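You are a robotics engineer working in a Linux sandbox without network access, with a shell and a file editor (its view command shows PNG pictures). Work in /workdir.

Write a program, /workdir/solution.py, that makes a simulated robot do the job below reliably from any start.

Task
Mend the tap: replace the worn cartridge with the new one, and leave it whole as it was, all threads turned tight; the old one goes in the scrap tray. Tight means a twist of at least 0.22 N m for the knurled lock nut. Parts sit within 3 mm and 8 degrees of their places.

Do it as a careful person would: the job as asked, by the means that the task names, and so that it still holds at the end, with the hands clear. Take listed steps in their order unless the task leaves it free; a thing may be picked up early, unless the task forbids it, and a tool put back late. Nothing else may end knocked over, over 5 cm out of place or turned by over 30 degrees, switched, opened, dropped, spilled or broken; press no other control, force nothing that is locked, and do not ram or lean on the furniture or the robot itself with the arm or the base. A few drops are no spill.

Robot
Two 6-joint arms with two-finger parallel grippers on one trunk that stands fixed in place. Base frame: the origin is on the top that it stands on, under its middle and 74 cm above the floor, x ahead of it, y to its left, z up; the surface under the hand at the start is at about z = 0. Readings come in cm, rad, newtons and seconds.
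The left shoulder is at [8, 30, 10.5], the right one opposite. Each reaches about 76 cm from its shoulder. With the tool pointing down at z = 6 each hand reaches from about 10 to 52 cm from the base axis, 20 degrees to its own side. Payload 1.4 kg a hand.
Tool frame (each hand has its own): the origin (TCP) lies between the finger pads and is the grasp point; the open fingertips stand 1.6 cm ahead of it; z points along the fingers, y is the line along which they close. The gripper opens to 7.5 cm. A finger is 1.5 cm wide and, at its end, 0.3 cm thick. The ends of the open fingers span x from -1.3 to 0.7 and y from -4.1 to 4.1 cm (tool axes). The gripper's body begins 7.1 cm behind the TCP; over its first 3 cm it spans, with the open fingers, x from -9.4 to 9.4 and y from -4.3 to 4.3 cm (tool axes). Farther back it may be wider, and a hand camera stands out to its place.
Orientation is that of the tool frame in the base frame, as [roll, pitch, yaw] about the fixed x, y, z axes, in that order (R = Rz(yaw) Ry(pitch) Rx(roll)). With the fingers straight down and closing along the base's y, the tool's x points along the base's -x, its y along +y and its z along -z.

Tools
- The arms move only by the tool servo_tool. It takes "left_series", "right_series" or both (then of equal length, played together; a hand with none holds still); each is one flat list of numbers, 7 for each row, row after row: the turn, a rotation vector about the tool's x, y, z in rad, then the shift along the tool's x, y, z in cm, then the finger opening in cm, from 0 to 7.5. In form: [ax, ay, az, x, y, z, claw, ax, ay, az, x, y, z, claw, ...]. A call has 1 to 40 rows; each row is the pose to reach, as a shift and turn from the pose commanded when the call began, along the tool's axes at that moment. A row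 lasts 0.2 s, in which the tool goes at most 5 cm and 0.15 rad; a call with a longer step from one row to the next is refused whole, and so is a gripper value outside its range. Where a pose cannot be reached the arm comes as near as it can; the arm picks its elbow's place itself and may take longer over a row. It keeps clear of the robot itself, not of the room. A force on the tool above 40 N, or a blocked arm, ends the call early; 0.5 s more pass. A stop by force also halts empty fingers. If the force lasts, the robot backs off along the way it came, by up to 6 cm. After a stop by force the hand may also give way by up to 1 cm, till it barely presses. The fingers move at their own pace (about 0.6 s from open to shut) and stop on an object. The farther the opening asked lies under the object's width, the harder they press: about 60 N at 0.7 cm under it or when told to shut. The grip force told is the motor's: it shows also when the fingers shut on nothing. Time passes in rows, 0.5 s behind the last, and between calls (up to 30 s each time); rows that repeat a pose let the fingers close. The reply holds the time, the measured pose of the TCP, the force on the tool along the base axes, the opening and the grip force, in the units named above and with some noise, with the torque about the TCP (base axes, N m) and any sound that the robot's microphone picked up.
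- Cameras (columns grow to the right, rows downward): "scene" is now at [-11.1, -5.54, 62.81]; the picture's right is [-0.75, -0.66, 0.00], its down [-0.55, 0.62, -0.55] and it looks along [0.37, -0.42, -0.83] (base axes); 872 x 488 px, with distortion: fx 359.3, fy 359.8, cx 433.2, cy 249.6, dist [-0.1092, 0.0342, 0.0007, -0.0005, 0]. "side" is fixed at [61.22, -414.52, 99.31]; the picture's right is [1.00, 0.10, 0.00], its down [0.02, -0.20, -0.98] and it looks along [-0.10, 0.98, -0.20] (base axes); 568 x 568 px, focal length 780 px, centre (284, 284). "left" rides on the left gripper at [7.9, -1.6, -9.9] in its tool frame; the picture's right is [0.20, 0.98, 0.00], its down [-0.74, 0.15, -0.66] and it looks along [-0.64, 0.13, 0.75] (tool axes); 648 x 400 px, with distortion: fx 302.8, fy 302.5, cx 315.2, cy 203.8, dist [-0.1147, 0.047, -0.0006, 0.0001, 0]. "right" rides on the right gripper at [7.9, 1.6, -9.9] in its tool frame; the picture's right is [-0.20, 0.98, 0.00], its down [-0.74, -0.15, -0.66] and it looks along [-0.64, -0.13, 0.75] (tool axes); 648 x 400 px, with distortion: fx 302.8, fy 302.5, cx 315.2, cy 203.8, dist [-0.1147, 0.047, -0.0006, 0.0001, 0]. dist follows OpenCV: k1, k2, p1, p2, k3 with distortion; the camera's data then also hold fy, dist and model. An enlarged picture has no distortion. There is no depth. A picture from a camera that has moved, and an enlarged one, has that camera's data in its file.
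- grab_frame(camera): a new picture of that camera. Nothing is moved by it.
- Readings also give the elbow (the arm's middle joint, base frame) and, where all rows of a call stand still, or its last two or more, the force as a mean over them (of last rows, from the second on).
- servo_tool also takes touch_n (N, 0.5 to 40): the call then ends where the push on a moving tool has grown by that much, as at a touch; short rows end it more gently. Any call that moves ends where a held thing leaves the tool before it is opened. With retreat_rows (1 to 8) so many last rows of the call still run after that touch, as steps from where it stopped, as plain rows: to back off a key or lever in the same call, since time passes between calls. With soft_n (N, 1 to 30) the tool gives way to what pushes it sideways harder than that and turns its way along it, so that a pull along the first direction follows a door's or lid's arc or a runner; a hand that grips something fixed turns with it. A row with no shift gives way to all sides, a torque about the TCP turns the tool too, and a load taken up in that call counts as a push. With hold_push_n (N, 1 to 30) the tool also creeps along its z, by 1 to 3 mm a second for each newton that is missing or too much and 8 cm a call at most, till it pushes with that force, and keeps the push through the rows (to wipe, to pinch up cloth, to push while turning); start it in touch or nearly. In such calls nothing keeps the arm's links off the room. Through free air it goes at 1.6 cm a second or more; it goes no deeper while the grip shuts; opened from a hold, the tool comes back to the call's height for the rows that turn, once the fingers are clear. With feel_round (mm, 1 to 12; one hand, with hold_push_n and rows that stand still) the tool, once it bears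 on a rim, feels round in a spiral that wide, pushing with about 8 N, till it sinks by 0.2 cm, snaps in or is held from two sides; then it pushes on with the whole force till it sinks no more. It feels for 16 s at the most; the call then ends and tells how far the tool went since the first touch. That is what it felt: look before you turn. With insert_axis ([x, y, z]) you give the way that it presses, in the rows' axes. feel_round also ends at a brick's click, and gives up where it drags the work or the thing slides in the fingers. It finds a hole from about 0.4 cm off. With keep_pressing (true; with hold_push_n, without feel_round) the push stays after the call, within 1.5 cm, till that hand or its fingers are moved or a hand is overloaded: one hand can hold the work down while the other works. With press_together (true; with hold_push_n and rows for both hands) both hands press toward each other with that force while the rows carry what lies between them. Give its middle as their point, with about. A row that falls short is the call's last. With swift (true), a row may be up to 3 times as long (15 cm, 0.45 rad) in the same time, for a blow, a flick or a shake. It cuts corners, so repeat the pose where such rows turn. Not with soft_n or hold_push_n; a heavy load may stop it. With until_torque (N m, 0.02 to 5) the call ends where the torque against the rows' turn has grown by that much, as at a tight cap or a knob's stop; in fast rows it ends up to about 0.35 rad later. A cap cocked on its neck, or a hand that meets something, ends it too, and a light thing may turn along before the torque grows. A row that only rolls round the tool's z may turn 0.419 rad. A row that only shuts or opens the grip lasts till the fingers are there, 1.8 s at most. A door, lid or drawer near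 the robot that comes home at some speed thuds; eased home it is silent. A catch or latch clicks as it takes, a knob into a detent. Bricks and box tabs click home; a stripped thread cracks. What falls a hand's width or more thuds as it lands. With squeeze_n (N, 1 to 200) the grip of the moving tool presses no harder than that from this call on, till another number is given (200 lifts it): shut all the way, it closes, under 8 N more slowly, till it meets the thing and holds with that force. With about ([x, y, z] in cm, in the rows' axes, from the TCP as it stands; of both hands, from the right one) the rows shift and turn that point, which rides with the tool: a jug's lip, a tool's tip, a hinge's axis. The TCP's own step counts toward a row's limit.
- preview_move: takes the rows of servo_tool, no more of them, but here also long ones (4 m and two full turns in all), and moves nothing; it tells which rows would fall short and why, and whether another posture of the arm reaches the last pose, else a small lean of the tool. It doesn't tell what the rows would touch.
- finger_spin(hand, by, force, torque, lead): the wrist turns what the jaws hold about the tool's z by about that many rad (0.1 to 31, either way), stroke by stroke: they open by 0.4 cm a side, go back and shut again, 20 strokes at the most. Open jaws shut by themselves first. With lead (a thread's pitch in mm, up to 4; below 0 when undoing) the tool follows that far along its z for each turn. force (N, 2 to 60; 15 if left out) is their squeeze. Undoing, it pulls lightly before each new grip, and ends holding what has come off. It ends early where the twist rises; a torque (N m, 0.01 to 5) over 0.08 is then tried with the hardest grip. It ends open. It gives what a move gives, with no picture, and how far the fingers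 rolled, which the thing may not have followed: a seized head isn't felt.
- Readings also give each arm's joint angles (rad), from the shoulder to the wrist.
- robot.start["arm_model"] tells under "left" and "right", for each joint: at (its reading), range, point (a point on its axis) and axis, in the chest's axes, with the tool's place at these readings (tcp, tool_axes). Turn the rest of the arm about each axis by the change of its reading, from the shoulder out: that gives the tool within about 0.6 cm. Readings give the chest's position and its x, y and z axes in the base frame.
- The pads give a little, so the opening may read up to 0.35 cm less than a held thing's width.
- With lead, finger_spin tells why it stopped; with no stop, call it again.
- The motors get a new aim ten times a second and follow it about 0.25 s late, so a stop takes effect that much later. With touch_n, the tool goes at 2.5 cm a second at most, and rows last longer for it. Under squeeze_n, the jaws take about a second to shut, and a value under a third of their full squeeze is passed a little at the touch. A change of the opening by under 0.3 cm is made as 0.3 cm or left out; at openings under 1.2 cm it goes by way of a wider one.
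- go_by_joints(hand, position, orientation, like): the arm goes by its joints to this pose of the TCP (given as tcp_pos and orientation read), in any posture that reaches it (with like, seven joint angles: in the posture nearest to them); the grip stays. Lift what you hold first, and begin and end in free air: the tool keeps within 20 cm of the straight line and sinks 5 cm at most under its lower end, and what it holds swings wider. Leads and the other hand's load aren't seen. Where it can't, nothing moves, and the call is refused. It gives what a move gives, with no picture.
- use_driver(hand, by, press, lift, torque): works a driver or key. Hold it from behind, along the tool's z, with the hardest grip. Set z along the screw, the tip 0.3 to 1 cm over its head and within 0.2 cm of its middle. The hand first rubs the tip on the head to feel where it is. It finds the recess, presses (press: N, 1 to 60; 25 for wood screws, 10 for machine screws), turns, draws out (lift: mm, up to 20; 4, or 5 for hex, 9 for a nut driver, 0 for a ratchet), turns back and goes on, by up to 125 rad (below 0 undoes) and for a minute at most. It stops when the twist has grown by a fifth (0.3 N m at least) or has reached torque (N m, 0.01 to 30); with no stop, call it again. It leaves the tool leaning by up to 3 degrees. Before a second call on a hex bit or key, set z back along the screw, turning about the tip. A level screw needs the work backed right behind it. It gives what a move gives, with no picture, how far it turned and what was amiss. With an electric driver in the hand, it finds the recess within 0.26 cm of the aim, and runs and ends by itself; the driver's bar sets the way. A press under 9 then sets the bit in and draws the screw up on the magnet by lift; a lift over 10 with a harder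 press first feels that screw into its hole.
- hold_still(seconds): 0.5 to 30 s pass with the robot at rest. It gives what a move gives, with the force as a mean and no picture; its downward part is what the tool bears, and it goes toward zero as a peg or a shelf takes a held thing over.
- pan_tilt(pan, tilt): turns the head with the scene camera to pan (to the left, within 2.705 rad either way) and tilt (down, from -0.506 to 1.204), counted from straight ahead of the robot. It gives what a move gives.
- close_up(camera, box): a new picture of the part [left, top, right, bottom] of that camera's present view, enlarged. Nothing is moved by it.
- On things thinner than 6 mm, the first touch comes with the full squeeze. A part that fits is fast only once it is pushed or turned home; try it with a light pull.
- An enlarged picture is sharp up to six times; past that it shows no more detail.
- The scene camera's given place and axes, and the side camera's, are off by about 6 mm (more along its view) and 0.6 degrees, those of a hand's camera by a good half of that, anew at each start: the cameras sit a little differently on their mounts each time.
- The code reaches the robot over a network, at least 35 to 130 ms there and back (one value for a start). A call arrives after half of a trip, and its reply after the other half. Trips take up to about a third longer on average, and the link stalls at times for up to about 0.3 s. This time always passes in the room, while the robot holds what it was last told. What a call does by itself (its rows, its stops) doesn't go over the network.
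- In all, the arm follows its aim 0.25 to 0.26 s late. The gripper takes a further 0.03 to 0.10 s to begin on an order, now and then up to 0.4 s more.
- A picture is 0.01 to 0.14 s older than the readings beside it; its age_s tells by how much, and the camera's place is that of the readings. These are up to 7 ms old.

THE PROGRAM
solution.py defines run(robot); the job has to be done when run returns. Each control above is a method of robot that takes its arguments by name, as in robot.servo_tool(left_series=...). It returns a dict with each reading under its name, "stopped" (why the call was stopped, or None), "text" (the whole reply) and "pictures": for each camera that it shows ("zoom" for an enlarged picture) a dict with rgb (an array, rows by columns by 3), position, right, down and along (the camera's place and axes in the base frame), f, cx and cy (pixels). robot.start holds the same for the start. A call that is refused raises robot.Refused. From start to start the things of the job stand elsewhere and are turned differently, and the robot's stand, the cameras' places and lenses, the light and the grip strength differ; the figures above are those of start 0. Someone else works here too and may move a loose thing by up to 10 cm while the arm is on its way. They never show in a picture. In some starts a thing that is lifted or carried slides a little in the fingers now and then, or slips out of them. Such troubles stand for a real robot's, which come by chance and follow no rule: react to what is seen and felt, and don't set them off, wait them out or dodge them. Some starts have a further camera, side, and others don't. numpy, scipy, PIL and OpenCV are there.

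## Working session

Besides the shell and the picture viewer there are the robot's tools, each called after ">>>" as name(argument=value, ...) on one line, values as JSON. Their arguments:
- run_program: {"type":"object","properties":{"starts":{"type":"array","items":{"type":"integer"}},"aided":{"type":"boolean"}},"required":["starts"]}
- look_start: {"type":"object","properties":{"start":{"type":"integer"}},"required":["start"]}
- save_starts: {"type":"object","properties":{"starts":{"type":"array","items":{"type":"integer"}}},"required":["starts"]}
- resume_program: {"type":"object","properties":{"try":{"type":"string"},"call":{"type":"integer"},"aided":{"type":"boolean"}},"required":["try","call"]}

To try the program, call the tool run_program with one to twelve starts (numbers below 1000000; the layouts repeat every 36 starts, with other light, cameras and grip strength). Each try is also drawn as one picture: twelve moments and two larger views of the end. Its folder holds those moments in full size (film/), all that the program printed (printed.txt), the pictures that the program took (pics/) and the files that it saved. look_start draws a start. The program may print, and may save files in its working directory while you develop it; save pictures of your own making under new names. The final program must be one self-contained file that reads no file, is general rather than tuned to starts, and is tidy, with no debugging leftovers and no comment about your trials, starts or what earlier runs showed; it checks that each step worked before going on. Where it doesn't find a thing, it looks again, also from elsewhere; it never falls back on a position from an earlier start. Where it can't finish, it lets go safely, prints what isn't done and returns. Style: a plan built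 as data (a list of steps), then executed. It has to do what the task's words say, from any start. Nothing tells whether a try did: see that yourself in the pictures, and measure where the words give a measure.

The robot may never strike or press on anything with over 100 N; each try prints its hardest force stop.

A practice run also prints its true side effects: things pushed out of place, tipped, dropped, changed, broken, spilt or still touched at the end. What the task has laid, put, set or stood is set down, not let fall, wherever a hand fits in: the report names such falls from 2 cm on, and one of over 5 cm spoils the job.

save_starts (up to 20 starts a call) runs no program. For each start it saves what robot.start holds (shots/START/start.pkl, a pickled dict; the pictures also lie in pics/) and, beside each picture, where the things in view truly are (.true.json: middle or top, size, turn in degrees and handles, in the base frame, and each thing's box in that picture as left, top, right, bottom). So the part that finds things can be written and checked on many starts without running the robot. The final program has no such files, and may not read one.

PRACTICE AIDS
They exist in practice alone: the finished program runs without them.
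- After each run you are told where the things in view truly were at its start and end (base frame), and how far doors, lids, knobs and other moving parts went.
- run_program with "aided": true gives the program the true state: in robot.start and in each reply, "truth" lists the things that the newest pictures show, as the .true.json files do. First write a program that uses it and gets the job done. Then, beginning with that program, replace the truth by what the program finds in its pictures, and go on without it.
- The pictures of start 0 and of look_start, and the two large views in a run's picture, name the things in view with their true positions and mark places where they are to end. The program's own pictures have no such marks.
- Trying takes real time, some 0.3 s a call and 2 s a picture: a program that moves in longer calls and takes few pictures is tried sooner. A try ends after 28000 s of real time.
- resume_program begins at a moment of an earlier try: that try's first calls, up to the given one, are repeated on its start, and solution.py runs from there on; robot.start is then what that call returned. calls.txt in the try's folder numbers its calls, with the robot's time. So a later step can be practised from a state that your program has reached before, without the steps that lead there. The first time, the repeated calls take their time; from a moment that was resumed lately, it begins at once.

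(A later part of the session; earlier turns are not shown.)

```bash
cd /workdir && cat src/d_scene.py src/e_hand.py
```

```text
# ---------------------------------------------------------------- the bench, seen from above

CELL = 0.5
BENCH_GRID = np.stack(np.meshgrid(np.arange(-20, 70, CELL), np.arange(-80, 80, CELL), indexing="ij"), -1)
GROUND = np.dstack([BENCH_GRID, np.zeros(BENCH_GRID.shape[:2])])


def cell_of(points):
    index = np.round((np.asarray(points)[..., :2] - BENCH_GRID[0, 0]) / CELL).astype(int)
    return tuple(np.moveaxis(np.clip(index, 0, np.array(BENCH_GRID.shape[:2]) - 1), -1, 0))


def from_above(shot, mask, z=0.0):
    """The mask as it lies on the bench's grid at height z; 0 where the picture doesn't reach."""
    pixels = shot.project(GROUND + z * UP)
    return sample(mask.astype(np.float32), pixels) * shot.within(pixels)


def find_slab(shots, colour, half, z):
    """The place and turn at which a coloured rectangle fits the pictures best, with its score."""
    inner = np.max([from_above(s, coloured(s.image, colour), z) for s in shots], axis=0)
    bench = np.max([from_above(s, coloured(s.image, "bench"), z) for s in shots], axis=0)
    steps = np.arange(-28, 29) * CELL
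    around = np.stack(np.meshgrid(steps, steps, indexing="ij"), -1)
    best = 0.0, None
    for yaw in np.radians(np.arange(-90, 90, 5)):
        beyond = np.max(np.abs(around @ rot(yaw * UP)[:2, :2]) - half, axis=-1)
        body, rim = np.clip(0.5 - beyond / CELL, 0, 1), np.clip(1.5 - np.abs(beyond - 1.0) / CELL, 0, 1)
        body, rim = (np.float32(k / k.sum()) for k in (body, rim))
        fill = cv2.filter2D(inner, -1, body)
        score = np.sqrt(np.abs(fill)) * (fill + cv2.filter2D(bench - inner, -1, rim) - 2 * cv2.filter2D(bench, -1, body))
        peak = np.unravel_index(score.argmax(), score.shape)
        if score[peak] > best[0]:
            best = score[peak], upright(yaw, GROUND[peak])
    return best[1], best[0]


def find_tap(shot):
    """The tap's frame: origin on the bench under its axis, y toward the red dot. None if not seen."""
    guess, score = find_slab([shot], "wood", BOARD[:2], 0.5)
    if score < 0.2:
        return None
    spreads = [1e-4, 1e-4, 0.1, 2, 2, 1e-3]
    fit = sight_board(shot, guess, spreads, 1.0)
    around = corners_of((-0.25, 0, 0.25), (-0.25, 0, 0.25), [0])
    red, blue = (sample(shot.image[..., 0] - shot.image[..., 2], shot.project(fit.pose @ (dot + around))).mean()
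                 for dot in BODY_DOTS)
    if fit.support < 0.2 or abs(red - blue) < 25:
        return None
    return upright(fit.pose.yaw + np.pi * (red < blue), (*fit.pose.p[:2], 0))


def find_tray(shots):
    pose, score = find_slab(shots, "red", TRAY[:2] + 0.6, TRAY[2] / 2)
    return pose if score > 0.5 else None


def blue_things(shot):
    """Places on the bench of blue things as large as a cartridge's body, the likeliest first."""
    count, labels, stats, centres = cv2.connectedComponentsWithStats(coloured(shot.image, "blue").astype(np.uint8))
    bench, found = coloured(shot.image, "bench"), []
    for i in range(1, count):
        place = shot.at_height(centres[i], 1.7)[0]
        area = stats[i, 4] / shot.scale_at(place) ** 2
        if 2.5 < area < 22 and 0 < place[0] < 60 and abs(place[1]) < 65:
            on_bench = sample(bench.astype(np.float32), shot.project(place * [1, 1, 0] + circle(24, 4))).mean()
            if on_bench > 0.2:
                found.append((on_bench * min(area, 9), place * [1, 1, 0]))
    return [place for _, place in sorted(found, key=lambda f: -f[0])]


def block_round(points):
    """The smaller of the upright box and the upright cylinder that enclose the points."""
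    flat, top = np.float32(points[:, :2]), points[:, 2].max()
    middle, size, angle = cv2.minAreaRect(flat)
    centre, radius = cv2.minEnclosingCircle(flat)
    if np.pi * radius ** 2 < np.prod(size):
        return Block(upright(0, (*centre, 0)), (0, 0), radius, top)
    return Block(upright(np.radians(angle), (*middle, 0)), np.array(size) / 2, 0, top)


def block_corners(block, margin):
    feet = corners_of((-1, 1), (-1, 1), [0]) * [*block.half, 0]
    rims = np.vstack([circle(8, block.rounding + margin, z) for z in (0, block.top + margin / 2)])
    return block.place @ (feet[:, None] + rims).reshape(-1, 3)


def gaps(points, block):
    """For each point: the level distance from the block (below 0 inside it) and the height over its top."""
    x, y = np.moveaxis(np.abs((points[..., :2] - block.place.p[:2]) @ block.place.R[:2, :2]) - block.half, -1, 0)
    return signed_distance(x, y) - block.rounding, points[..., 2] - block.top


def signed_distance(a, b):
    """The distance from the quadrant in which both a and b are below 0."""
    return np.hypot(np.maximum(a, 0), np.maximum(b, 0)) + np.minimum(np.maximum(a, b), 0)


def clearance(points, blocks):
    """The least gap between the blocks and each set of points."""
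    return functools.reduce(np.minimum, (signed_distance(*gaps(points, block)).min(axis=-1) for block in blocks))


class Bench:
    """Which cells have shown bare, which lie under or behind known things, and which show something unknown."""

    def __init__(self):
        self.bare, self.shaded, self.strange = np.zeros((3, *BENCH_GRID.shape[:2]), bool)

    def note(self, shot, blocks, pieces, reach):
        """Takes in a picture, up to reach cm from its camera; the blocks and the convex pieces are known."""
        known = shot.covered([block_corners(block, 1.8) for block in blocks])
        unknown = ~(coloured(shot.image, "benchlike") | known | (widened(shot.covered(pieces), 8) > 0))
        near = np.linalg.norm(BENCH_GRID - shot.pose.p[:2], axis=-1) < reach
        seen = near & (from_above(shot, coloured(shot.image, "bench")) > 0.5)
        under = np.any([gaps(GROUND, block)[0] < 1.8 for block in blocks], axis=0)
        if not self.shaded.any():
            self.shaded |= from_above(shot, known) > 0.5
        self.bare |= seen
        self.shaded |= under
        self.strange &= ~(seen | under)
        self.strange |= binary_opening(near & (from_above(shot, unknown) > 0.5), np.ones((2, 2)))

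    def room(self):
        """For each cell, how far it is from where something unknown may stand; below 0 within that."""
        known = binary_closing(self.bare | self.shaded, np.ones((3, 3))) & ~self.strange
        return (distance_transform_edt(known) - distance_transform_edt(~known)) * CELL

    def clearance(self, points):
        """The least gap between each set of points and what is unknown, which is taken to be low at its edge."""
        return (self.room()[cell_of(points)] + np.maximum(points[..., 2] - 6, 0) / 1.7).min(axis=-1)

    def newcomers(self):
        """Places of small things that have turned up where the bench was bare."""
        count, _, stats, centres = cv2.connectedComponentsWithStats(np.uint8(self.strange & self.bare))
        return [np.r_[BENCH_GRID[0, 0] + CELL * centres[i, ::-1], 0] for i in range(1, count)
                if 2 < stats[i, 4] * CELL ** 2 < 120]


# ---------------------------------------------------------------- ways to hold a part and to lay it down

SIDE_COST, HEAD_COST = 8, 16


@functools.cache
def rests(part):
    """Directions in the part's frame that may point up when it is let go, and what each leaves to be done."""
    def tipped(ways, degrees, cost):
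        return np.c_[np.sin(np.radians(degrees)) * ways + np.cos(np.radians(degrees)) * UP, np.full(len(ways), cost)]

    rows = [[(*UP, 0)]] + [tipped(circle(20), degrees, degrees / 7) for degrees in (6, 12, 18)]
    if part is RING:
        rows += [np.multiply(row, [1, 1, -1, 1]) for row in rows]
    rows += [tipped(side_rests(part), degrees, SIDE_COST + cost) for degrees, cost in ((80, 0.6), (85, 0), (90, 0.4), (95, 2))]
    rows = np.vstack(rows + [[(*head_rest(part), HEAD_COST)]])
    return rows[:, :3], rows[:, 3]


def slant_cost(z_slope, y_slope):
    """What it costs that the tool leans, given the upward shares of its z and y axes."""
    lean = np.arccos(np.clip(-z_slope, -1, 1))
    return 1.2 * lean + 30 * np.maximum(lean - 1.0, 0) + 3 * np.abs(y_slope)


def rest_costs(part, turns, places):
    """For each pose of the tool in the part's frame and each rest: the cost of letting go in that way."""
    ups, costs = rests(part)
    points = hand_points(part.opening)
    slopes = np.float32(ups @ turns)
    lowest = functools.reduce(np.minimum, (slopes @ point for point in np.float32(points[ConvexHull(points).vertices])))
    dip = (part.corners @ ups.T).min(axis=0) + 0.1 - lowest - places @ ups.T
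    return costs + 12 * np.maximum(dip, 0) + slant_cost(slopes[..., 2], slopes[..., 1])


@functools.cache
def grips_of(part):
    """Poses of the tool in the part's frame (rotations, positions), and how far each is from the straight grip."""
    depth, spare = part.grip - part.pinch[2], max(np.ptp(part.waist) / 2 - 0.45, 0)
    yaws, pitches, heights, depths = (column.ravel() for column in np.meshgrid(
        np.radians(np.arange(0, 360, 6)), np.radians(np.arange(-180, 180, 4)),
        np.unique([-spare, 0, spare]), np.unique([depth, max(depth, 1.25)])))
    turns = Rotation.from_euler("ZY", np.c_[yaws, np.pi + pitches]).as_matrix()
    places = part.pinch + heights[:, None] * UP - depths[:, None] * turns[:, :, 2]
    awkward = 0.5 * np.abs(heights) + 2 * (depths - depth) + 0.1 * np.abs(pitches)
    costs = np.concatenate([rest_costs(part, *rows).min(axis=1)
                            for rows in zip(np.array_split(turns, 20), np.array_split(places, 20))])
    return turns, places, costs + awkward + 3 * (awkward > 1e-6)


@functools.cache
def fitting_grip(part, index):
    """This one of the part's grips, or None if the fingers would meet the rest of the part on their way round its waist."""
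    turns, places, _ = grips_of(part)
    grip = Pose(turns[index], places[index])
    points = grip.inv() @ part.solid.edges[::3, :3]
    points = np.vstack([points + shift for shift in ((0.25, 0, -0.25), (-0.25, 0, -0.25))])
    if not any(fingers_solid(opening).inside(points).any() for opening in (part.width + 0.2, part.opening)):
        return grip


def settled(part, pose, surface):
    """The pose into which the part tips when it is let go on a surface at this height."""
    ups = np.array([UP, head_rest(part), *side_rests(part)])
    corners = pose @ part.corners
    pivot = corners[corners[:, 2].argmin()]
    pose = Pose(turn_between(pose.R @ ups[np.argmax(ups @ pose.R[2])], UP), pivot) @ pose.shifted(-pivot)
    return pose.shifted((surface - (pose @ part.corners)[:, 2].min()) * UP)


# ---------------------------------------------------------------- the arm

JOINTS = [0, 1, 3, 4, 5, 6]


class Chain:
    """The arm's kinematics in terms of the motors' readings."""

    def __init__(self, model, chest):
        self.zero = np.array(model["at"])[JOINTS]
        self.low, self.high = (np.array(model["range"])[JOINTS] + [0.025, -0.025]).T
        self.points = np.array(model["point"])[JOINTS] + chest
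        self.axes = unit(np.array(model["axis"])[JOINTS])
        self.tool = Pose(Rotation.from_matrix(np.transpose(model["tool_axes"])).as_matrix(), model["tcp"] + chest)

    def links(self, q):
        """The tool's pose, and the joints' places and axes."""
        link, points, axes = Pose(), [], []
        for point, axis, angle in zip(self.points, self.axes, q - self.zero):
            points.append(link @ point)
            axes.append(link.R @ axis)
            turn = rot(axis * angle)
            link = link @ Pose(turn, point - turn @ point)
        return link @ self.tool, np.array(points), np.array(axes)

    def forward(self, q):
        """The tool's pose and the Jacobian of its twist."""
        tool, points, axes = self.links(q)
        return tool, np.c_[axes, np.cross(axes, tool.p - points)].T

    def inverse(self, pose, q, offsets):
        """Readings that bring the tool to pose; at a joint's limit the tool leans instead."""
        weights = np.array([2, 2, 2, 1, 1, 1.0])
        for _ in range(25):
            tool, jacobian = self.forward(q + offsets)
            jacobian, miss = weights[:, None] * jacobian, weights * tool.twist_to(pose)
            step = np.linalg.lstsq(jacobian, miss, rcond=None)[0]
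            free = ~(((q >= self.high) & (step > 0)) | ((q <= self.low) & (step < 0)))
            step = np.linalg.lstsq(jacobian * free, miss, rcond=None)[0]
            size = np.abs(step).max()
            q = np.clip(q + step * min(1.0, 0.4 / max(size, 1e-9)), self.low, self.high)
            if size < 1e-3:
                break
        return q


class Hand:
    """One arm with its camera. Poses are true ones: the errors of the readings are calibrated away."""

    def __init__(self, robot, side):
        self.robot, self.side = robot, side
        self.chain = Chain(robot.start["arm_model"][side], np.array(robot.start["chest position"]))
        self.heard = ""
        self.take_readings(robot.start)
        self.aim = self.chain.forward(self.q)[0]
        self.opening = 7.5
        self.offsets, self.foot, self.fix = np.zeros(6), np.zeros(3), Pose()
        self.mount = self.aim.inv() @ Shot(robot.start["pictures"][side]).pose
        self.mount_seen = self.gain = None
        self.views = []

    def take_readings(self, reply):
        """Keeps a reply's readings; the coarse joint angles are refined by the tool's pose."""
        q = np.array(reply[self.side + "_joint angles"])[JOINTS]
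        read = Pose(Rotation.from_euler("xyz", reply[self.side + "_orientation"]).as_matrix(),
                    reply[self.side + "_tcp_pos"])
        tool, jacobian = self.chain.forward(q)
        self.q = q + np.linalg.lstsq(jacobian, tool.twist_to(read), rcond=None)[0]
        self.twist = reply[self.side + "_ft_torque"][2]
        self.width = reply[self.side + "_gripper_width"]
        self.heard += str(reply.get("heard", ""))

    def modelled(self, q):
        return self.chain.forward(q + self.offsets)[0].shifted(self.foot)

    @property
    def tool(self):
        return self.fix @ self.modelled(self.q)

    def polar(self, point):
        """Bearing and distance of a point from the arm's foot."""
        x, y = point[:2] - self.chain.points[0, :2] - self.foot[:2]
        return np.arctan2(y, x), np.hypot(x, y)

    def at_polar(self, bearing, distance, z):
        return np.r_[self.chain.points[0, :2] + self.foot[:2] + distance * rot(bearing * UP)[:2, 0], z]

    def pieces(self):
        """Convex bodies that enclose the arm and its gripper."""
        joints = self.chain.links(self.q + self.offsets)[1] + self.foot
        joints[0, 2] = 0
        links = [np.vstack([a + 7.5 * sphere(24), b + 7.5 * sphere(24)]) for a, b in zip(joints, joints[1:])]
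        return links + [self.tool @ (hand_points(self.width)[:, None] + 2 * sphere(8)).reshape(-1, 3)]

    def joints_for(self, pose, near=None):
        if near is None:
            bearing = self.polar(pose.p)[0]
            near = np.array([bearing, 0.2, 1.9, 1.2, 1.57, np.clip(wrap(bearing - pose.yaw), -2, 2)])
        return self.chain.inverse((self.fix.inv() @ pose).shifted(-self.foot), near, self.offsets)

    def reaches(self, pose, lean=0.01):
        miss = (self.fix @ self.modelled(self.joints_for(pose))).twist_to(pose)
        return np.linalg.norm(miss[:3]) < lean and np.linalg.norm(miss[3:]) < 0.3

    # Seeing

    def look(self):
        picture = self.robot.grab_frame(camera=self.side)["pictures"][self.side]
        if self.gain is None:
            self.gain = white_balance(Shot(picture))
        return Shot(picture, self.gain).placed(self.tool @ self.mount)

    def zoom(self, shot, points):
        """A close-up, from where shot was taken, of the part of it that shows these points."""
        return close_up(self.robot, self.side, shot, points).placed(self.tool @ self.mount)

    def fingers(self):
        return self.tool, fingers_solid(self.width)

    def find_mount(self):
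        """Measures where the camera sits against the open fingers."""
        shot = self.zoom(self.look(), self.tool @ [(x, y, z) for x, z in ((1, 2.2), (-1, -1.5)) for y in (-5, 5)])
        fit = sight_fingers(shot.placed(self.mount), self.width)
        if fit.support < 0.5:
            return False
        self.mount_seen = self.mount, fit
        self.mount = fit.pose.inv() @ self.mount
        return True

    def sight_tap(self, tap, reach=1.0):
        """Looks at the tap's board and corrects the hand's pose by it. Returns the picture, or None."""
        shot = self.look()
        fit = sight_board(shot, tap, [0.03 * reach] * 3 + [0.7 * reach] * 3, reach)
        if fit.support < 0.3:
            return None
        camera = tap @ fit.pose.inv() @ shot.pose
        carry = np.eye(6)
        carry[3:, :3] = np.cross(np.eye(3), camera.p - tap.p).T
        spread = carry @ np.linalg.inv(fit.information) @ carry.T + np.diag([0.002] * 3 + [0.04] * 3) ** 2
        if all(np.abs(q - self.q).max() > 0.08 for q, _, _ in self.views) and len(self.views) < 12:
            self.views.append((self.q, camera, np.linalg.inv(np.linalg.cholesky(spread))))
            self.calibrate()
        self.fix = camera @ self.mount.inv() @ self.modelled(self.q).inv()
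        return shot.placed(camera)

    def calibrate(self):
        """Fits the joints' offsets, the arm's foot and the camera's mount to the views of the tap."""
        given, fingers = self.mount_seen
        trust = np.linalg.cholesky(fingers.information).T

        def misses(x):
            self.offsets, self.foot = x[:6], x[6:9]
            self.mount = fingers.pose.nudged(x[9:]).inv() @ given
            rows = [weight @ (self.modelled(q) @ self.mount).twist_to(camera) for q, camera, weight in self.views]
            return np.concatenate(rows + [x[:6] / [0.03, 0.015, 0.015, 0.06, 0.06, 0.06], x[6:9] / [1, 1, 0.4],
                                          trust @ x[9:]])

        misses(least_squares(misses, np.r_[self.offsets, self.foot, np.zeros(6)], loss="soft_l1", f_scale=2,
                             x_scale="jac", max_nfev=15).x)

    # Moving

    def follow(self, poses, opening=None, step=2.5, turn=0.12, hold=1, **options):
        """Goes through the poses, by at most step cm and turn rad a row. Returns the last reply."""
        self.opening = self.opening if opening is None else opening
        q, aims = self.joints_for(poses[0], self.q), [self.aim]
        for pose in poses:
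            q = self.joints_for(pose, q)
            aims.append(self.chain.forward(q)[0])
        legs = [a.twist_to(b) for a, b in zip(aims, aims[1:])]
        costs = [max(np.linalg.norm(leg[:3]) / turn, np.linalg.norm(leg[3:]) / step, 1e-6) for leg in legs]
        marks = np.r_[0, np.cumsum(costs)]
        shares = np.ones(int(np.ceil(marks[-1])) + (marks[-1] > 1.5))
        shares[[0, -1]] = 0.5
        stations = np.interp(np.cumsum(shares) / shares.sum() * marks[-1], marks, np.arange(len(marks)))
        stations = np.minimum(stations, len(legs) - 1e-9)
        rows = [aims[int(s)].nudged(legs[int(s)] * (s % 1)) for s in stations] + [aims[-1]] * hold
        return self.play(rows, [self.opening] * len(rows), **options)

    def play(self, aims, openings, **options):
        """Sends poses, given as readings, as rows; a stop or a shortfall ends them early."""
        while True:
            count = next((i for i, aim in enumerate(aims[:40]) if (self.aim.inv() @ aim).R.trace() < -0.9),
                         min(len(aims), 40))
            rows = [self.aim.inv() @ aim for aim in aims[:count]]
            series = [np.r_[rotvec(row.R), row.p, opening] for row, opening in zip(rows, openings)]
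            reply = self.robot.servo_tool(**{self.side + "_series": np.ravel(series).tolist()}, **options)
            self.take_readings(reply)
            if reply["stopped"] or any("out of reach" in key for key in reply):
                self.rebase()
                return reply
            self.aim, aims, openings = aims[count - 1], aims[count:], openings[count:]
            if not aims:
                return reply

    def rebase(self):
        """Counts the next move from where the tool is."""
        self.aim = self.chain.forward(self.q)[0]

    def take_up_lag(self):
        """Lets the next move make up for most of what the tool trails its aim by."""
        lag = self.aim.twist_to(self.chain.forward(self.q)[0])
        self.aim = self.aim.nudged(0.7 * lag * np.repeat([np.linalg.norm(lag[:3]) > 0.018, 1], 3))

    def go(self, pose, **options):
        return self.follow([pose], **options)

    def set_opening(self, opening, **options):
        self.opening = opening
        return self.play([self.aim] * 2, [opening] * 2, **options)
```

```bash
cd /workdir && cat src/f_work.py
```

```text
# ---------------------------------------------------------------- what is known of the workplace

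REACH = 46
LOOKOUT_HEIGHT = 16.2
STANDING = [0.02, 0.02, 0.3, 2, 2, 1]
LYING = [0.15, 0.15, 0.2, 1, 1, 1]
IN_FINGERS = [0.015, 0.1, 0.3, 0.5, 0.05, 0.5]
ON_TAP = [0.06, 0.06, 0.2, 0.2, 0.15, 0.4]


class Trouble(Exception):
    """A step didn't work; it may be tried again."""


class Workplace:
    """Where everything is, and the choices that follow from that. Each part is fitted, loose, lost or held."""

    def __init__(self, robot):
        self.robot = robot
        self.hands = [Hand(robot, side) for side in ("left", "right")]
        self.hand = self.fitter = self.tap = self.tray = None
        self.fitted = {part: part.seat for part in (WORN, NUT, RING, DOME, LEVER)}      # heights on the tap
        self.loose = {}                                                                 # poses
        self.lost = {}                                                                  # last known places
        self.held = self.in_hand = None
        self.bench = Bench()
        self.failed_grasps = []

    # The parts' whereabouts

    def on_axis(self, height):
        return self.tap.shifted(height * UP)

    def held_pose(self):
        return self.hand.tool @ self.in_hand

    def placed(self, but=None):
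        poses = {part: self.on_axis(height) for part, height in self.fitted.items()} | self.loose
        return {part: pose for part, pose in poses.items() if part is not but}

    def forget(self, part):
        for record in (self.fitted, self.loose, self.lost):
            record.pop(part, None)
        if self.held is part:
            self.held = None

    def hold(self, part):
        self.in_hand = self.hand.tool.inv() @ self.placed()[part]
        self.forget(part)
        self.held = part

    def lay(self, part, pose):
        if part is RING and pose.tilt > np.pi / 2:
            pose = pose @ Pose(rot((np.pi, 0, 0)), part.height * UP)
        self.forget(part)
        self.loose[part] = upright(pose.yaw, pose.p) if pose.tilt < 0.12 else pose

    def lose(self, part):
        pose = self.held_pose() if self.held is part else self.placed()[part]
        self.forget(part)
        self.lost[part] = pose @ part.middle * [1, 1, 0]

    def stands_free(self, part, taker):
        """Whether the part stands upright on the bench, apart from other things and within the taker's reach."""
        pose = self.loose.get(part)
        return (pose is not None and pose.tilt < 0.01 and taker.polar(pose.p)[1] < REACH
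                and clearance(pose @ part.corners, self.blocks(but=part)) > 0.6)

    def in_tray(self, part):
        return part in self.loose and np.all(np.abs(self.tray.inv() @ self.loose[part] @ part.middle) < TRAY + [-1.5, -1.5, 2])

    # What is in the way

    def blocks(self, but=None):
        """The known things on the bench, as upright blocks."""
        blocks = [Block(self.tap @ Pose(p=(x, 0, 0)), *shape) for x, *shape in TAP_BLOCKS]
        if self.tray:
            a, b, top = TRAY - [0.25, 0.25, 0]
            blocks.append(Block(self.tray, (a, b), 0, TRAY_FLOOR))
            blocks += [Block(self.tray @ Pose(p=(x, y, 0)), (a - abs(x), b - abs(y)), 0.3, top)
                       for x, y in ((a, 0), (-a, 0), (0, b), (0, -b))]
        return blocks + [block_round(pose @ piece) for part, pose in self.placed(but).items() for piece in part.solid.pieces]

    def robot_blocks(self):
        """The head's pole, the arms' feet and the idle hand."""
        posts = [(0, 0)] + [hand.chain.points[0, :2] for hand in self.hands]
        return ([Block(upright(0, (*post, 0)), (2, 2), 3.5, 40) for post in posts]
                + [Block(upright(hand.tool.yaw, hand.tool.p), (9, 4), 2, 40) for hand in self.hands if hand is not self.hand])

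    def screens(self, part):
        """The placed solids that may hide the part from the hand's camera, the fingers first."""
        return [self.hand.fingers(), (self.tap, TAP_BODY)] + [(pose, other.solid) for other, pose in self.placed(part).items()]

    def note(self, shot, own=None):
        """Enters a picture in the bench's map; own is the hand whose camera took it, if any."""
        pieces = [piece for hand in self.hands if hand is not own for piece in hand.pieces()]
        carried = ([own.fingers()] if own else []) + ([(self.held_pose(), self.held.solid)] if self.held else [])
        pieces += [place @ piece for place, solid in carried for piece in solid.pieces]
        self.bench.note(shot, self.blocks(), pieces, 30 if own else np.inf)

    # Choosing hands and views

    def hand_for(self, point, preferred):
        """The preferred hand if it reaches the point, else the nearer one."""
        return preferred if preferred.polar(point)[1] < REACH else min(self.hands, key=lambda hand: hand.polar(point)[1])

    def view_yaw(self):
        """The tool's yaw at which its camera sees the tap's board broadside."""
        bearing = self.hand.polar(self.tap.p)[0]
        return bearing + 0.9 * wrap(self.tap.yaw - bearing, np.pi)

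    def lookouts(self, place):
        """Poses of the tool from which its camera sees the place, from different sides."""
        hand = self.hand
        for yaw in hand.polar(place)[0] + np.array([0.6, -0.6, 0, 1.3, -1.3]):
            for back in (3, 0, 6, -3, 9, 13, 17):
                view = pointing_down(yaw, place * [1, 1, 0] + rot(yaw * UP) @ (-back, 0, LOOKOUT_HEIGHT))
                points = view @ hand_points(7.5)
                if (14 < hand.polar(view.p)[1] < 33 and clearance(points, self.robot_blocks()) > 0
                        and self.bench.clearance(points) > 0 and hand.reaches(view, lean=0.2)):
                    yield view
                    break

    def places_near(self, around, reach):
        """Points near a place on which a part may have come to rest: on the bench, and up the things on it."""
        ground = GROUND[::5, ::5][(np.linalg.norm(BENCH_GRID - around[:2], axis=-1) < reach)[::5, ::5]]
        ground = ground[self.bench.room()[cell_of(ground)] > -4]
        tops = np.max([block.top * (gaps(ground, block)[0] < 2) for block in self.blocks()], axis=0)
        return np.array([point + z * UP for point, top in zip(ground, tops) for z in np.arange(0, top + 0.1, 1.8)]).reshape(-1, 3)

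    # Choosing grips

    @staticmethod
    def grasp_at(part, pose, yaw):
        return pointing_down(yaw, pose.p + part.grip * UP)

    def tool_for(self, pose, yaw):
        """The tool's pose that puts the held part at pose; of its like turns, the one nearest to yaw."""
        spare = wrap(yaw - (pose @ self.in_hand.inv()).yaw)
        spare = 0.0 if self.held is LEVER else spare - wrap(spare, np.pi) if self.held.keyed else spare
        return pose @ upright(spare) @ self.in_hand.inv()

    def held_straight(self):
        """Whether the held part sits in the fingers so that it can be fitted."""
        part, (x, _, z) = self.held, self.in_hand.p
        turn = wrap(self.tool_for(self.tap, self.view_yaw()).yaw - self.view_yaw())
        return (-self.in_hand.R[2, 2] > np.cos(0.13) and abs(x) < 0.65 and -0.4 < z - part.grip < 0.8
                and not (part is LEVER and abs(turn) > 0.8))

    def grasps(self, part, pose, yaw):
        """The tool's rotations, positions and yaws for all grips of the part at pose, and their costs on a bare bench.

        A grip is cheap if it is near the yaw, leans little, and lets the part be stood up and fitted."""
        turns, places, costs = grips_of(part)
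        turns, places = pose.R @ turns, pose @ places
        yaws = np.arctan2(-turns[:, 0, 1], turns[:, 1, 1])
        lowest = (turns[:, 2] @ hand_points(part.opening).T).min(axis=1) + places[:, 2]
        costs = (costs + slant_cost(turns[:, 2, 2], turns[:, 2, 1]) + 0.3 * np.abs(wrap(yaws - yaw))
                 + 25 * np.maximum(min((pose @ part.corners)[:, 2].min(), 0.3) + 0.1 - lowest, 0))
        if pose.tilt < 0.5:
            turn = wrap(self.tap.yaw + yaws - pose.yaw - self.view_yaw(), np.pi if part.keyed else 2 * np.pi)
            costs += np.abs(turn) * {LEVER: 3, NEW: 1.5, DOME: 1.5, RING: 0.5}.get(part, 0)
        return turns, places, yaws, costs

    def best_grasp(self, part):
        """The tool's pose for the loose part: a cheap grip that is clear of other things and hasn't just failed."""
        hand, pose = self.hand, self.loose[part]
        turns, places, yaws, costs = self.grasps(part, pose, hand.tool.yaw)
        swivels = np.abs(wrap(yaws - hand.polar(pose.p)[0]))
        costs += 0.15 * swivels + 99 * (swivels > 2)
        for failed in self.failed_grasps:
            costs += 4 * ((np.linalg.norm(places - failed.p, axis=1) < 1.5) & (np.sum(turns * failed.R, axis=(1, 2)) > 2.85))
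        near, own = np.argsort(costs)[:3000], hand_points(part.opening)
        points = np.vstack([own, own - 3 * UP]) @ turns[near].transpose(0, 2, 1) + places[near, None]
        gap = clearance(points, self.blocks(but=part) + self.robot_blocks())
        costs = (costs[near] + 25 * np.maximum(0.1 - gap, 0) + 2 * np.maximum(1.2 - gap, 0)
                 + np.clip(1 - self.bench.clearance(points), 0, 4))
        for grip in filter(None, (fitting_grip(part, i) for i in near[np.argsort(costs)[:np.sum(costs < 50)]])):
            if hand.reaches(pose @ grip, lean=0.06):
                return pose @ grip
        raise Trouble(f"the fingers can't get at the {part.name}")

    # Choosing where to let go

    def letting_go(self):
        """The tool's poses for laying the held part on the origin and for taking it up from there."""
        part, grip = self.held, self.in_hand.inv()
        pose = Pose(turn_between(rests(part)[0][rest_costs(part, grip.R[None], grip.p[None]).argmin()], UP))
        pose = upright(-(pose @ grip).yaw) @ pose
        pose = pose.shifted(-np.r_[(pose @ part.pinch)[:2], (pose @ part.corners)[:, 2].min()])
        lying = settled(part, pose, 0)
        regrip = next(filter(None, (fitting_grip(part, i) for i in np.argsort(self.grasps(part, lying, 0)[3]))))
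        return pose @ grip, lying @ regrip

    def room_at(self, spots):
        """For each spot (an upright pose), the least gap that is left round the held part and the hand."""
        tools = self.letting_go()
        turns, places = np.array([spot.R.T for spot in spots]), np.array([spot.p for spot in spots])[:, None]
        part = tools[0] @ self.in_hand @ self.held.filling[:40]
        part = np.vstack([part, tools[0] @ self.in_hand @ self.held.corners]) @ turns + places
        hand = np.vstack([tool @ hand_points(self.held.opening) for tool in tools]) @ turns + places
        blocks = [block for block in self.blocks() if block.top > places[0, 0, 2] + 0.3]
        return np.min([clearance(part, blocks) - 0.5, self.bench.clearance(part) - 0.3,
                       clearance(hand, blocks + self.robot_blocks()), self.bench.clearance(hand) + 0.5], axis=0)

    def best_spot(self, ground, costs):
        """Of the points of ground, with their costs, the roomiest and handiest for the held part; as an upright pose."""
        hand, tools = self.hand, self.letting_go()
        bearings, distances = np.reshape([hand.polar(point) for point in ground], (-1, 2)).T
        costs = costs + 1.5 * np.maximum(distances - 33, 0)
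        order, swivels = np.argsort(costs), np.arange(-1.8, 1.81, 0.3)
        for near in (order[i:i + 250] for i in range(0, len(order), 250)):
            spots = [upright(bearings[i] + swivel, ground[i]) for i in near for swivel in swivels]
            room = self.room_at(spots)
            for i in np.argsort((costs[near, None] + 2 * np.abs(swivels)).ravel() + 5 * np.maximum(3.5 - room, 0)):
                if room[i] > 0.9 and all(hand.reaches(spots[i] @ tool, lean=0.05) for tool in tools):
                    return spots[i]
        raise Trouble(f"there is no room for the {self.held.name}")

    def spot_aside(self, taker):
        """A spot on the bench near the tap, within the taker's reach; if need be, room is left for handing over."""
        ground = GROUND[::3, ::3].reshape(-1, 3)
        ground = ground[(self.bench.room()[cell_of(ground)] > 2.5) & (clearance(ground[:, None], self.blocks()) > 2.5)]
        distances = {hand: np.array([hand.polar(point)[1] for point in ground]) for hand in self.hands}
        costs = np.linalg.norm(ground - self.tap.p, axis=1) + 1.5 * np.maximum(distances[taker] - 36, 0)
        if not self.held.keyed and any(pose and taker.polar(pose.p)[1] > REACH - 1 for pose in (self.tray, self.loose.get(NEW))):
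            costs += 3 * np.clip(REACH + 2 - np.max(list(distances.values()), axis=0), 0, 8)
        if (self.letting_go()[0] @ self.in_hand).tilt > 0.5:
            taker = self.hand
        fine = np.all([(distances[hand] > 17) & (distances[hand] < REACH - 3) for hand in (self.hand, taker)], axis=0)
        return self.best_spot(ground[fine], costs[fine])

    def spot_in_tray(self):
        offsets = corners_of((-2, -1, 0, 1, 2), (-1, 0, 1), [TRAY_FLOOR])
        return self.best_spot(self.tray @ offsets, 2 * np.linalg.norm(offsets, axis=1))
```

```bash
cd /workdir && cat src/g_handle.py
```

```text
# ---------------------------------------------------------------- moving, looking and handling

SQUEEZE = 45
CARRY_HEIGHT = 8.6
APPROACH = 3.5


class Handling(Workplace):
    """Getting about the bench, finding parts, and picking them up and laying them down."""

    scene_gain = None

    # Moving

    def use(self, hand):
        """Makes this the working hand; the first time, it is calibrated on the tap."""
        if self.hand not in (None, hand):
            self.withdraw()
        self.hand = hand
        bearing, distance = hand.polar(self.tap.p)
        middle = hand.at_polar(bearing, min(distance, 29), 16.5)
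        for turn, beyond in ((0, 4.5), (0.6, 2), (-0.6, 0), (0, -2.5), (0.3, 4.5), (-0.3, 2)):
            if len(hand.views) >= 3:
                return
            yaw = self.view_yaw() + turn
            self.travel(pointing_down(yaw, middle + rot(yaw * UP) @ (beyond, 0, 0)), margin=1.2, opening=7.5)
            if hand.mount_seen or hand.find_mount():
                hand.sight_tap(self.tap, 1.5 if hand.views else 4.5)
        if len(hand.views) < 2:
            raise Trouble("the hand's camera doesn't find the tap")

    def travel(self, goal, margin=0.9, opening=None):
        """Goes to goal in an arc that keeps near the arm's foot, above everything on the way."""
        hand, start, ends = self.hand, self.hand.tool, []
        for pose in (start, goal):
            bearing, distance = hand.polar(pose.p)
            ends.append(np.r_[bearing, distance, wrap(pose.yaw - bearing), rotvec(pointing_down(pose.yaw).R.T @ pose.R)])
        way = np.linalg.norm(goal.p[:2] - start.p[:2]) + 9 * np.linalg.norm((ends[1] - ends[0])[2:])
        points, blocks, path, heights = hand_points(max(hand.width, opening or 0)), self.blocks(), [], []
        if self.held:
            points = np.vstack([points, self.in_hand @ self.held.corners, self.in_hand @ self.held.filling])
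        for bearing, distance, swivel, *lean in np.linspace(*ends, int(way / 1.2) + 2):
            distance = min(distance, max(27, *(end[1] - 30 * abs(bearing - end[0]) for end in ends)))
            path.append(pointing_down(bearing + swivel, hand.at_polar(bearing, distance, 0)) @ Pose(rot(lean)))
            beside, above = np.hstack([gaps(path[-1] @ points, block) for block in blocks])
            floor = CARRY_HEIGHT - (path[-1] @ points)[:, 2].min() if way > 3 else min(start.p[2], goal.p[2])
            heights.append(max(floor, margin - above[beside < 1.6].min(initial=99)))
        heights = maximum_filter1d(np.maximum(heights, np.linspace(start.p[2], goal.p[2], len(path))), 3)
        heights = np.minimum(np.maximum.accumulate(heights), np.maximum.accumulate(heights[::-1])[::-1])
        poses = [pose.shifted(z * UP) for pose, z in zip(path, heights)] + [goal]
        if self.check(hand.follow(poses, opening, turn=0.14)):
            raise Trouble("the hand met something on its way")

    def move(self, goal, **options):
        """A straight move. Returns whether a touch or a torque ended it early."""
        return self.check(self.hand.go(goal, **options))

    def check(self, reply):
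        part = self.held
        if part and not self.grips(part):
            self.lose(part)
            self.hand.set_opening(min(self.hand.width + 0.6, 7.5))
            raise Trouble(f"the {part.name} slipped out of the fingers")
        return bool(reply["stopped"])

    def sink(self, goal, heights, touch=11, way=UP):
        """Lowers the tool by stages to these heights over goal. Returns whether it met nothing.

        The joints' friction sets the tool off to one side as it sinks; each stage steers against that."""
        for height in heights:
            self.hand.take_up_lag()
            if self.move(goal.shifted(height * way), step=0.4, touch_n=touch, hold=0):
                return False
        return True

    def rise_to(self, height):
        tool = self.hand.tool
        self.move(tool.shifted(max(height - tool.p[2], 0) * UP), step=0.8)

    def withdraw(self):
        """Takes the hand out to its own side."""
        bearing = 0.7 if self.hand.side == "left" else -0.7
        self.travel(pointing_down(bearing, self.hand.at_polar(bearing, 23, 16.5)), opening=None if self.held else 7.5)

    # Looking

    def scene(self):
        picture = self.robot.grab_frame(camera="scene")["pictures"]["scene"]
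        if self.scene_gain is None:
            self.scene_gain = white_balance(Shot(picture))
        return Shot(picture, self.scene_gain)

    def scene_views(self):
        """Pictures of the scene camera, with the head turned this way and that and the arm elsewhere."""
        for again in (False, True):
            if again and self.hand:
                self.withdraw()
            for pan in (0.0, -0.6, 0.6):
                self.robot.pan_tilt(pan=pan, tilt=1.05)
                yield self.scene()

    def look(self):
        shot = self.hand.look()
        if shot.pose.p[2] > 14:
            self.note(shot, self.hand)
        return shot

    def sight(self):
        shot = self.hand.sight_tap(self.tap) or self.hand.sight_tap(self.tap, 3)
        if shot is None:
            raise Trouble("the hand's camera has lost the tap")
        return shot

    def over_tap(self, opening):
        self.use(self.fitter)
        top = max([STEM_TOP] + [height + part.height for part, height in self.fitted.items()])
        self.travel(pointing_down(self.view_yaw(), self.tap.p + (top + 2.5) * UP), opening=opening)
        return self.sight()

    def close_fit(self, shot, part, guesses, axes, spreads, reach=0.7):
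        """Fits the part in a close-up, from one guess after another till one of them is borne out."""
        zoom = self.hand.zoom(shot, np.vstack([surroundings(part, guess, reach) for guess in guesses]))
        fits = []
        for guess in guesses:
            fits.append(fit_part(zoom, part, guess, axes, spreads, self.screens(part), reach))
            if fits[-1].support > 0.7:
                break
        return max(fits, key=lambda fit: fit.support)

    def measure_held(self, shot=None):
        """Measures how the held part sits between the fingers. Returns whether it could be made out."""
        shot, part, tool = shot or self.look(), self.held, self.hand.tool
        axis, across = unit(self.in_hand.R[:, 2] * [1, 0, 1]), np.array([0.0, 1.0, 0.0])
        turn, pinch = turn_between(self.in_hand.R[:, 2], axis) @ self.in_hand.R, self.in_hand @ part.pinch * [1, 0, 1]
        axes = tool.R @ np.column_stack([np.cross(across, axis), across, axis])
        for pitches, enough in (((0, 0.15, -0.15, 0.35, -0.35), 0.5), (np.arange(-1.5, 1.6, 0.25), 0.42)):
            guesses = [tool @ Pose(rot(pitch * across) @ turn, pinch) @ Pose(p=-part.pinch) for pitch in sorted(pitches, key=abs)]
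            fit = self.close_fit(shot, part, guesses, axes, IN_FINGERS)
            if fit.support > enough:
                self.in_hand = tool.inv() @ fit.pose
                return True
        return False

    def on_tap(self, part):
        """Looks whether the part sits square on the tap. If so, notes its height and returns its pose against its seat."""
        self.forget(part)
        self.fitted[part] = part.seat
        guesses = [self.on_axis(height) for height in np.arange(part.seat, part.entry + 0.5, 0.9)]
        fit = self.close_fit(self.over_tap(7.5), part, guesses, self.tap.R, ON_TAP)
        seen = self.on_axis(part.seat).inv() @ fit.pose
        if fit.support < 0.55 or seen.tilt > 0.15 or np.linalg.norm(seen.p[:2]) > 0.5 or (part is LEVER and abs(seen.yaw) > 0.4):
            return self.lose(part)
        self.fitted[part] = max(fit.pose.p[2], part.seat)
        return seen

    def refit(self, part, enough=0.62, reaches=(0.7, 2.0)):
        """Measures the loose part from where the hand is. Returns whether it is there; if not, it counts as lost."""
        shot, known = self.look(), self.loose[part]
        for reach in reaches:
            fit = self.close_fit(shot, part, [known], np.eye(3), LYING if known.tilt > 0.01 else STANDING, reach)
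            if fit.support > enough and right_colour(shot, part, fit.pose, self.screens(part)):
                self.lay(part, fit.pose)
                return True
        self.lose(part)
        return False

    # Searching

    def sightings(self, part, view, around, reach):
        """Goes to view and returns what looks like the part within reach of a place, the likeliest first."""
        self.travel(view, opening=7.5)
        shot, screens, found = self.look(), self.screens(part), []
        for group in likely_poses(shot, part, self.places_near(around, reach), screens):
            zoom = self.hand.zoom(shot, np.vstack([surroundings(part, pose, 0.7) for pose in group]))
            fits = sorted((fit_lying(shot, zoom, part, pose, screens) for pose in group), key=lambda fit: -fit.support)
            if fits[0].support > 0.42:
                found.append(Sighting(zoom, screens, fits[:4]))
            if fits[0].support > 0.72:
                break
        return sorted(found, key=lambda sighting: -sighting.fits[0].support)

    def bear_out(self, part, sighting):
        """Looks from other sides at what was sighted. Returns whether it is the part, which then counts as found."""
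        place = sighting.fits[0].pose @ part.middle
        others = (view for view in self.lookouts(place)
                  if np.linalg.norm((view @ self.hand.mount).p - sighting.shot.pose.p) > 7)
        for view in itertools.islice(others, 2):
            for second in self.sightings(part, view, place, 3.5)[:1]:
                fit, sighting = agreed(part, sighting, second), second
                if fit.support > 0.55:
                    self.lay(part, fit.pose)
                    return True
        return False

    def places_to_search(self, part):
        """Where the part was last, where the scene camera shows something new, then farther and farther round."""
        around = self.lost[part]
        yield from [around]
        self.withdraw()
        shot = self.scene()
        self.note(shot)
        places = (blue_things(shot) if part is NEW else []) + self.bench.newcomers()
        yield from sorted(places, key=lambda place: np.linalg.norm(place - around))[:5]
        places = around + np.vstack([circle(5, 12), circle(10, 25)])
        yield from places[self.bench.room()[cell_of(places)] > -3]

    def search(self, part):
        """Finds the part if it is lost."""
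        if part not in self.lost or (np.linalg.norm(self.lost[part] - self.tap.p) < 5 and self.on_tap(part)):
            return
        for place in self.places_to_search(part):
            self.use(self.hand_for(place, self.hand))
            for view in itertools.islice(self.lookouts(place), 2):
                if any(self.bear_out(part, sighting) for sighting in self.sightings(part, view, place, 14)[:2]):
                    return
        raise Trouble(f"the {part.name} isn't to be found")

    # Picking up and laying down

    def grips(self, part):
        return -0.55 < self.hand.width - part.width < 0.3

    def shut_on(self, part, squeeze=SQUEEZE):
        """Shuts the fingers. Returns whether they have the part; if not, they open again."""
        self.hand.set_opening(0.0, squeeze_n=squeeze)
        if self.grips(part):
            return True
        self.hand.set_opening(part.opening)
        return False

    def hover(self, part, grasp):
        """The tool's pose back from a grasp and above the loose part."""
        back = grasp @ Pose(p=-APPROACH * UP)
        return back.shifted(max((self.loose[part] @ part.corners)[:, 2].max() + 2.8 - back.p[2], 7.5 - back.p[2], 1) * UP)

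    def back_off(self, part):
        hover = self.hover(part, self.hand.tool)
        self.check(self.hand.follow([self.hand.tool @ Pose(p=-APPROACH * UP), hover], step=0.8))

    def pick_up(self, part, preferred):
        """Takes the loose part, unless it turns out to be lost."""
        self.use(self.hand_for(self.loose[part].p, preferred))
        grasp = self.best_grasp(part)
        for _ in range(3):
            self.travel(self.hover(part, grasp), opening=part.opening)
            if not self.refit(part):
                return
            grasp = self.best_grasp(part)
            if np.linalg.norm(self.hand.tool.twist_to(self.hover(part, grasp)) * [4, 4, 4, 1, 1, 0]) < 1.6:
                break
        else:
            self.travel(self.hover(part, grasp))
        if self.close_in(part, grasp):
            self.hold(part)
            self.rise_to(self.hand.tool.p[2] + 1.5)
            self.measure_held()
            self.failed_grasps.clear()

    def close_in(self, part, grasp):
        """Brings the fingers round the loose part and shuts them. Returns whether that worked; if not, backs off."""
        hover, way, pinch = self.hover(part, grasp), -grasp.R[:, 2], self.loose[part] @ part.pinch
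        self.move(hover, hold=0)
        if self.sink(grasp, [APPROACH], way=way) and self.sink(grasp, [1.0], way=way) and self.refit(part, 0.5, [0.7]):
            grasp = grasp.shifted(self.loose[part] @ part.pinch - pinch)
            self.sink(grasp, (0.45, 0.05), touch=8, way=way)
            if (self.hand.tool.p - grasp.p) @ way < 0.4 and self.shut_on(part):
                return True
        self.failed_grasps.append(grasp)
        self.hand.follow([self.hand.tool @ Pose(p=-2 * UP), hover], step=0.8)
        return False

    def carry_over(self, spot):
        """Carries the held part over the spot and looks. Returns the picture."""
        self.travel((spot @ self.letting_go()[0]).shifted(CARRY_HEIGHT * UP))
        shot = self.look()
        self.measure_held(shot)
        return shot

    def lay_down(self, spot):
        """Lowers the held part onto the spot till it bears, lets go, backs off and looks at it."""
        part, goal = self.held, spot @ self.letting_go()[0]
        if self.move(goal.shifted(1.7 * UP), step=0.5, touch_n=11, hold=0):
            self.rise_to(goal.p[2] + CARRY_HEIGHT)
            raise Trouble(f"something is in the way of the {part.name}")
        for _ in range(4):
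            before = self.hand.tool.p[2]
            self.move(goal.shifted(-1.2 * UP), step=0.15, touch_n=6, hold=0)
            if self.hand.tool.p[2] > before - 0.2:
                break
        pose = self.held_pose()
        self.lay(part, settled(part, pose, (pose @ part.corners)[:, 2].min()))
        self.hand.set_opening(part.opening)
        self.back_off(part)
        self.refit(part)

    def set_aside(self, taker):
        """Lays the held part on a free spot of the bench, as near to upright as the grip allows."""
        self.note(self.scene())
        for _ in range(4):
            spot = self.spot_aside(taker)
            self.carry_over(spot)
            if self.room_at([spot])[0] > 0.3:
                return self.lay_down(spot)
        raise Trouble(f"no spot for the {self.held.name} stays free")
```

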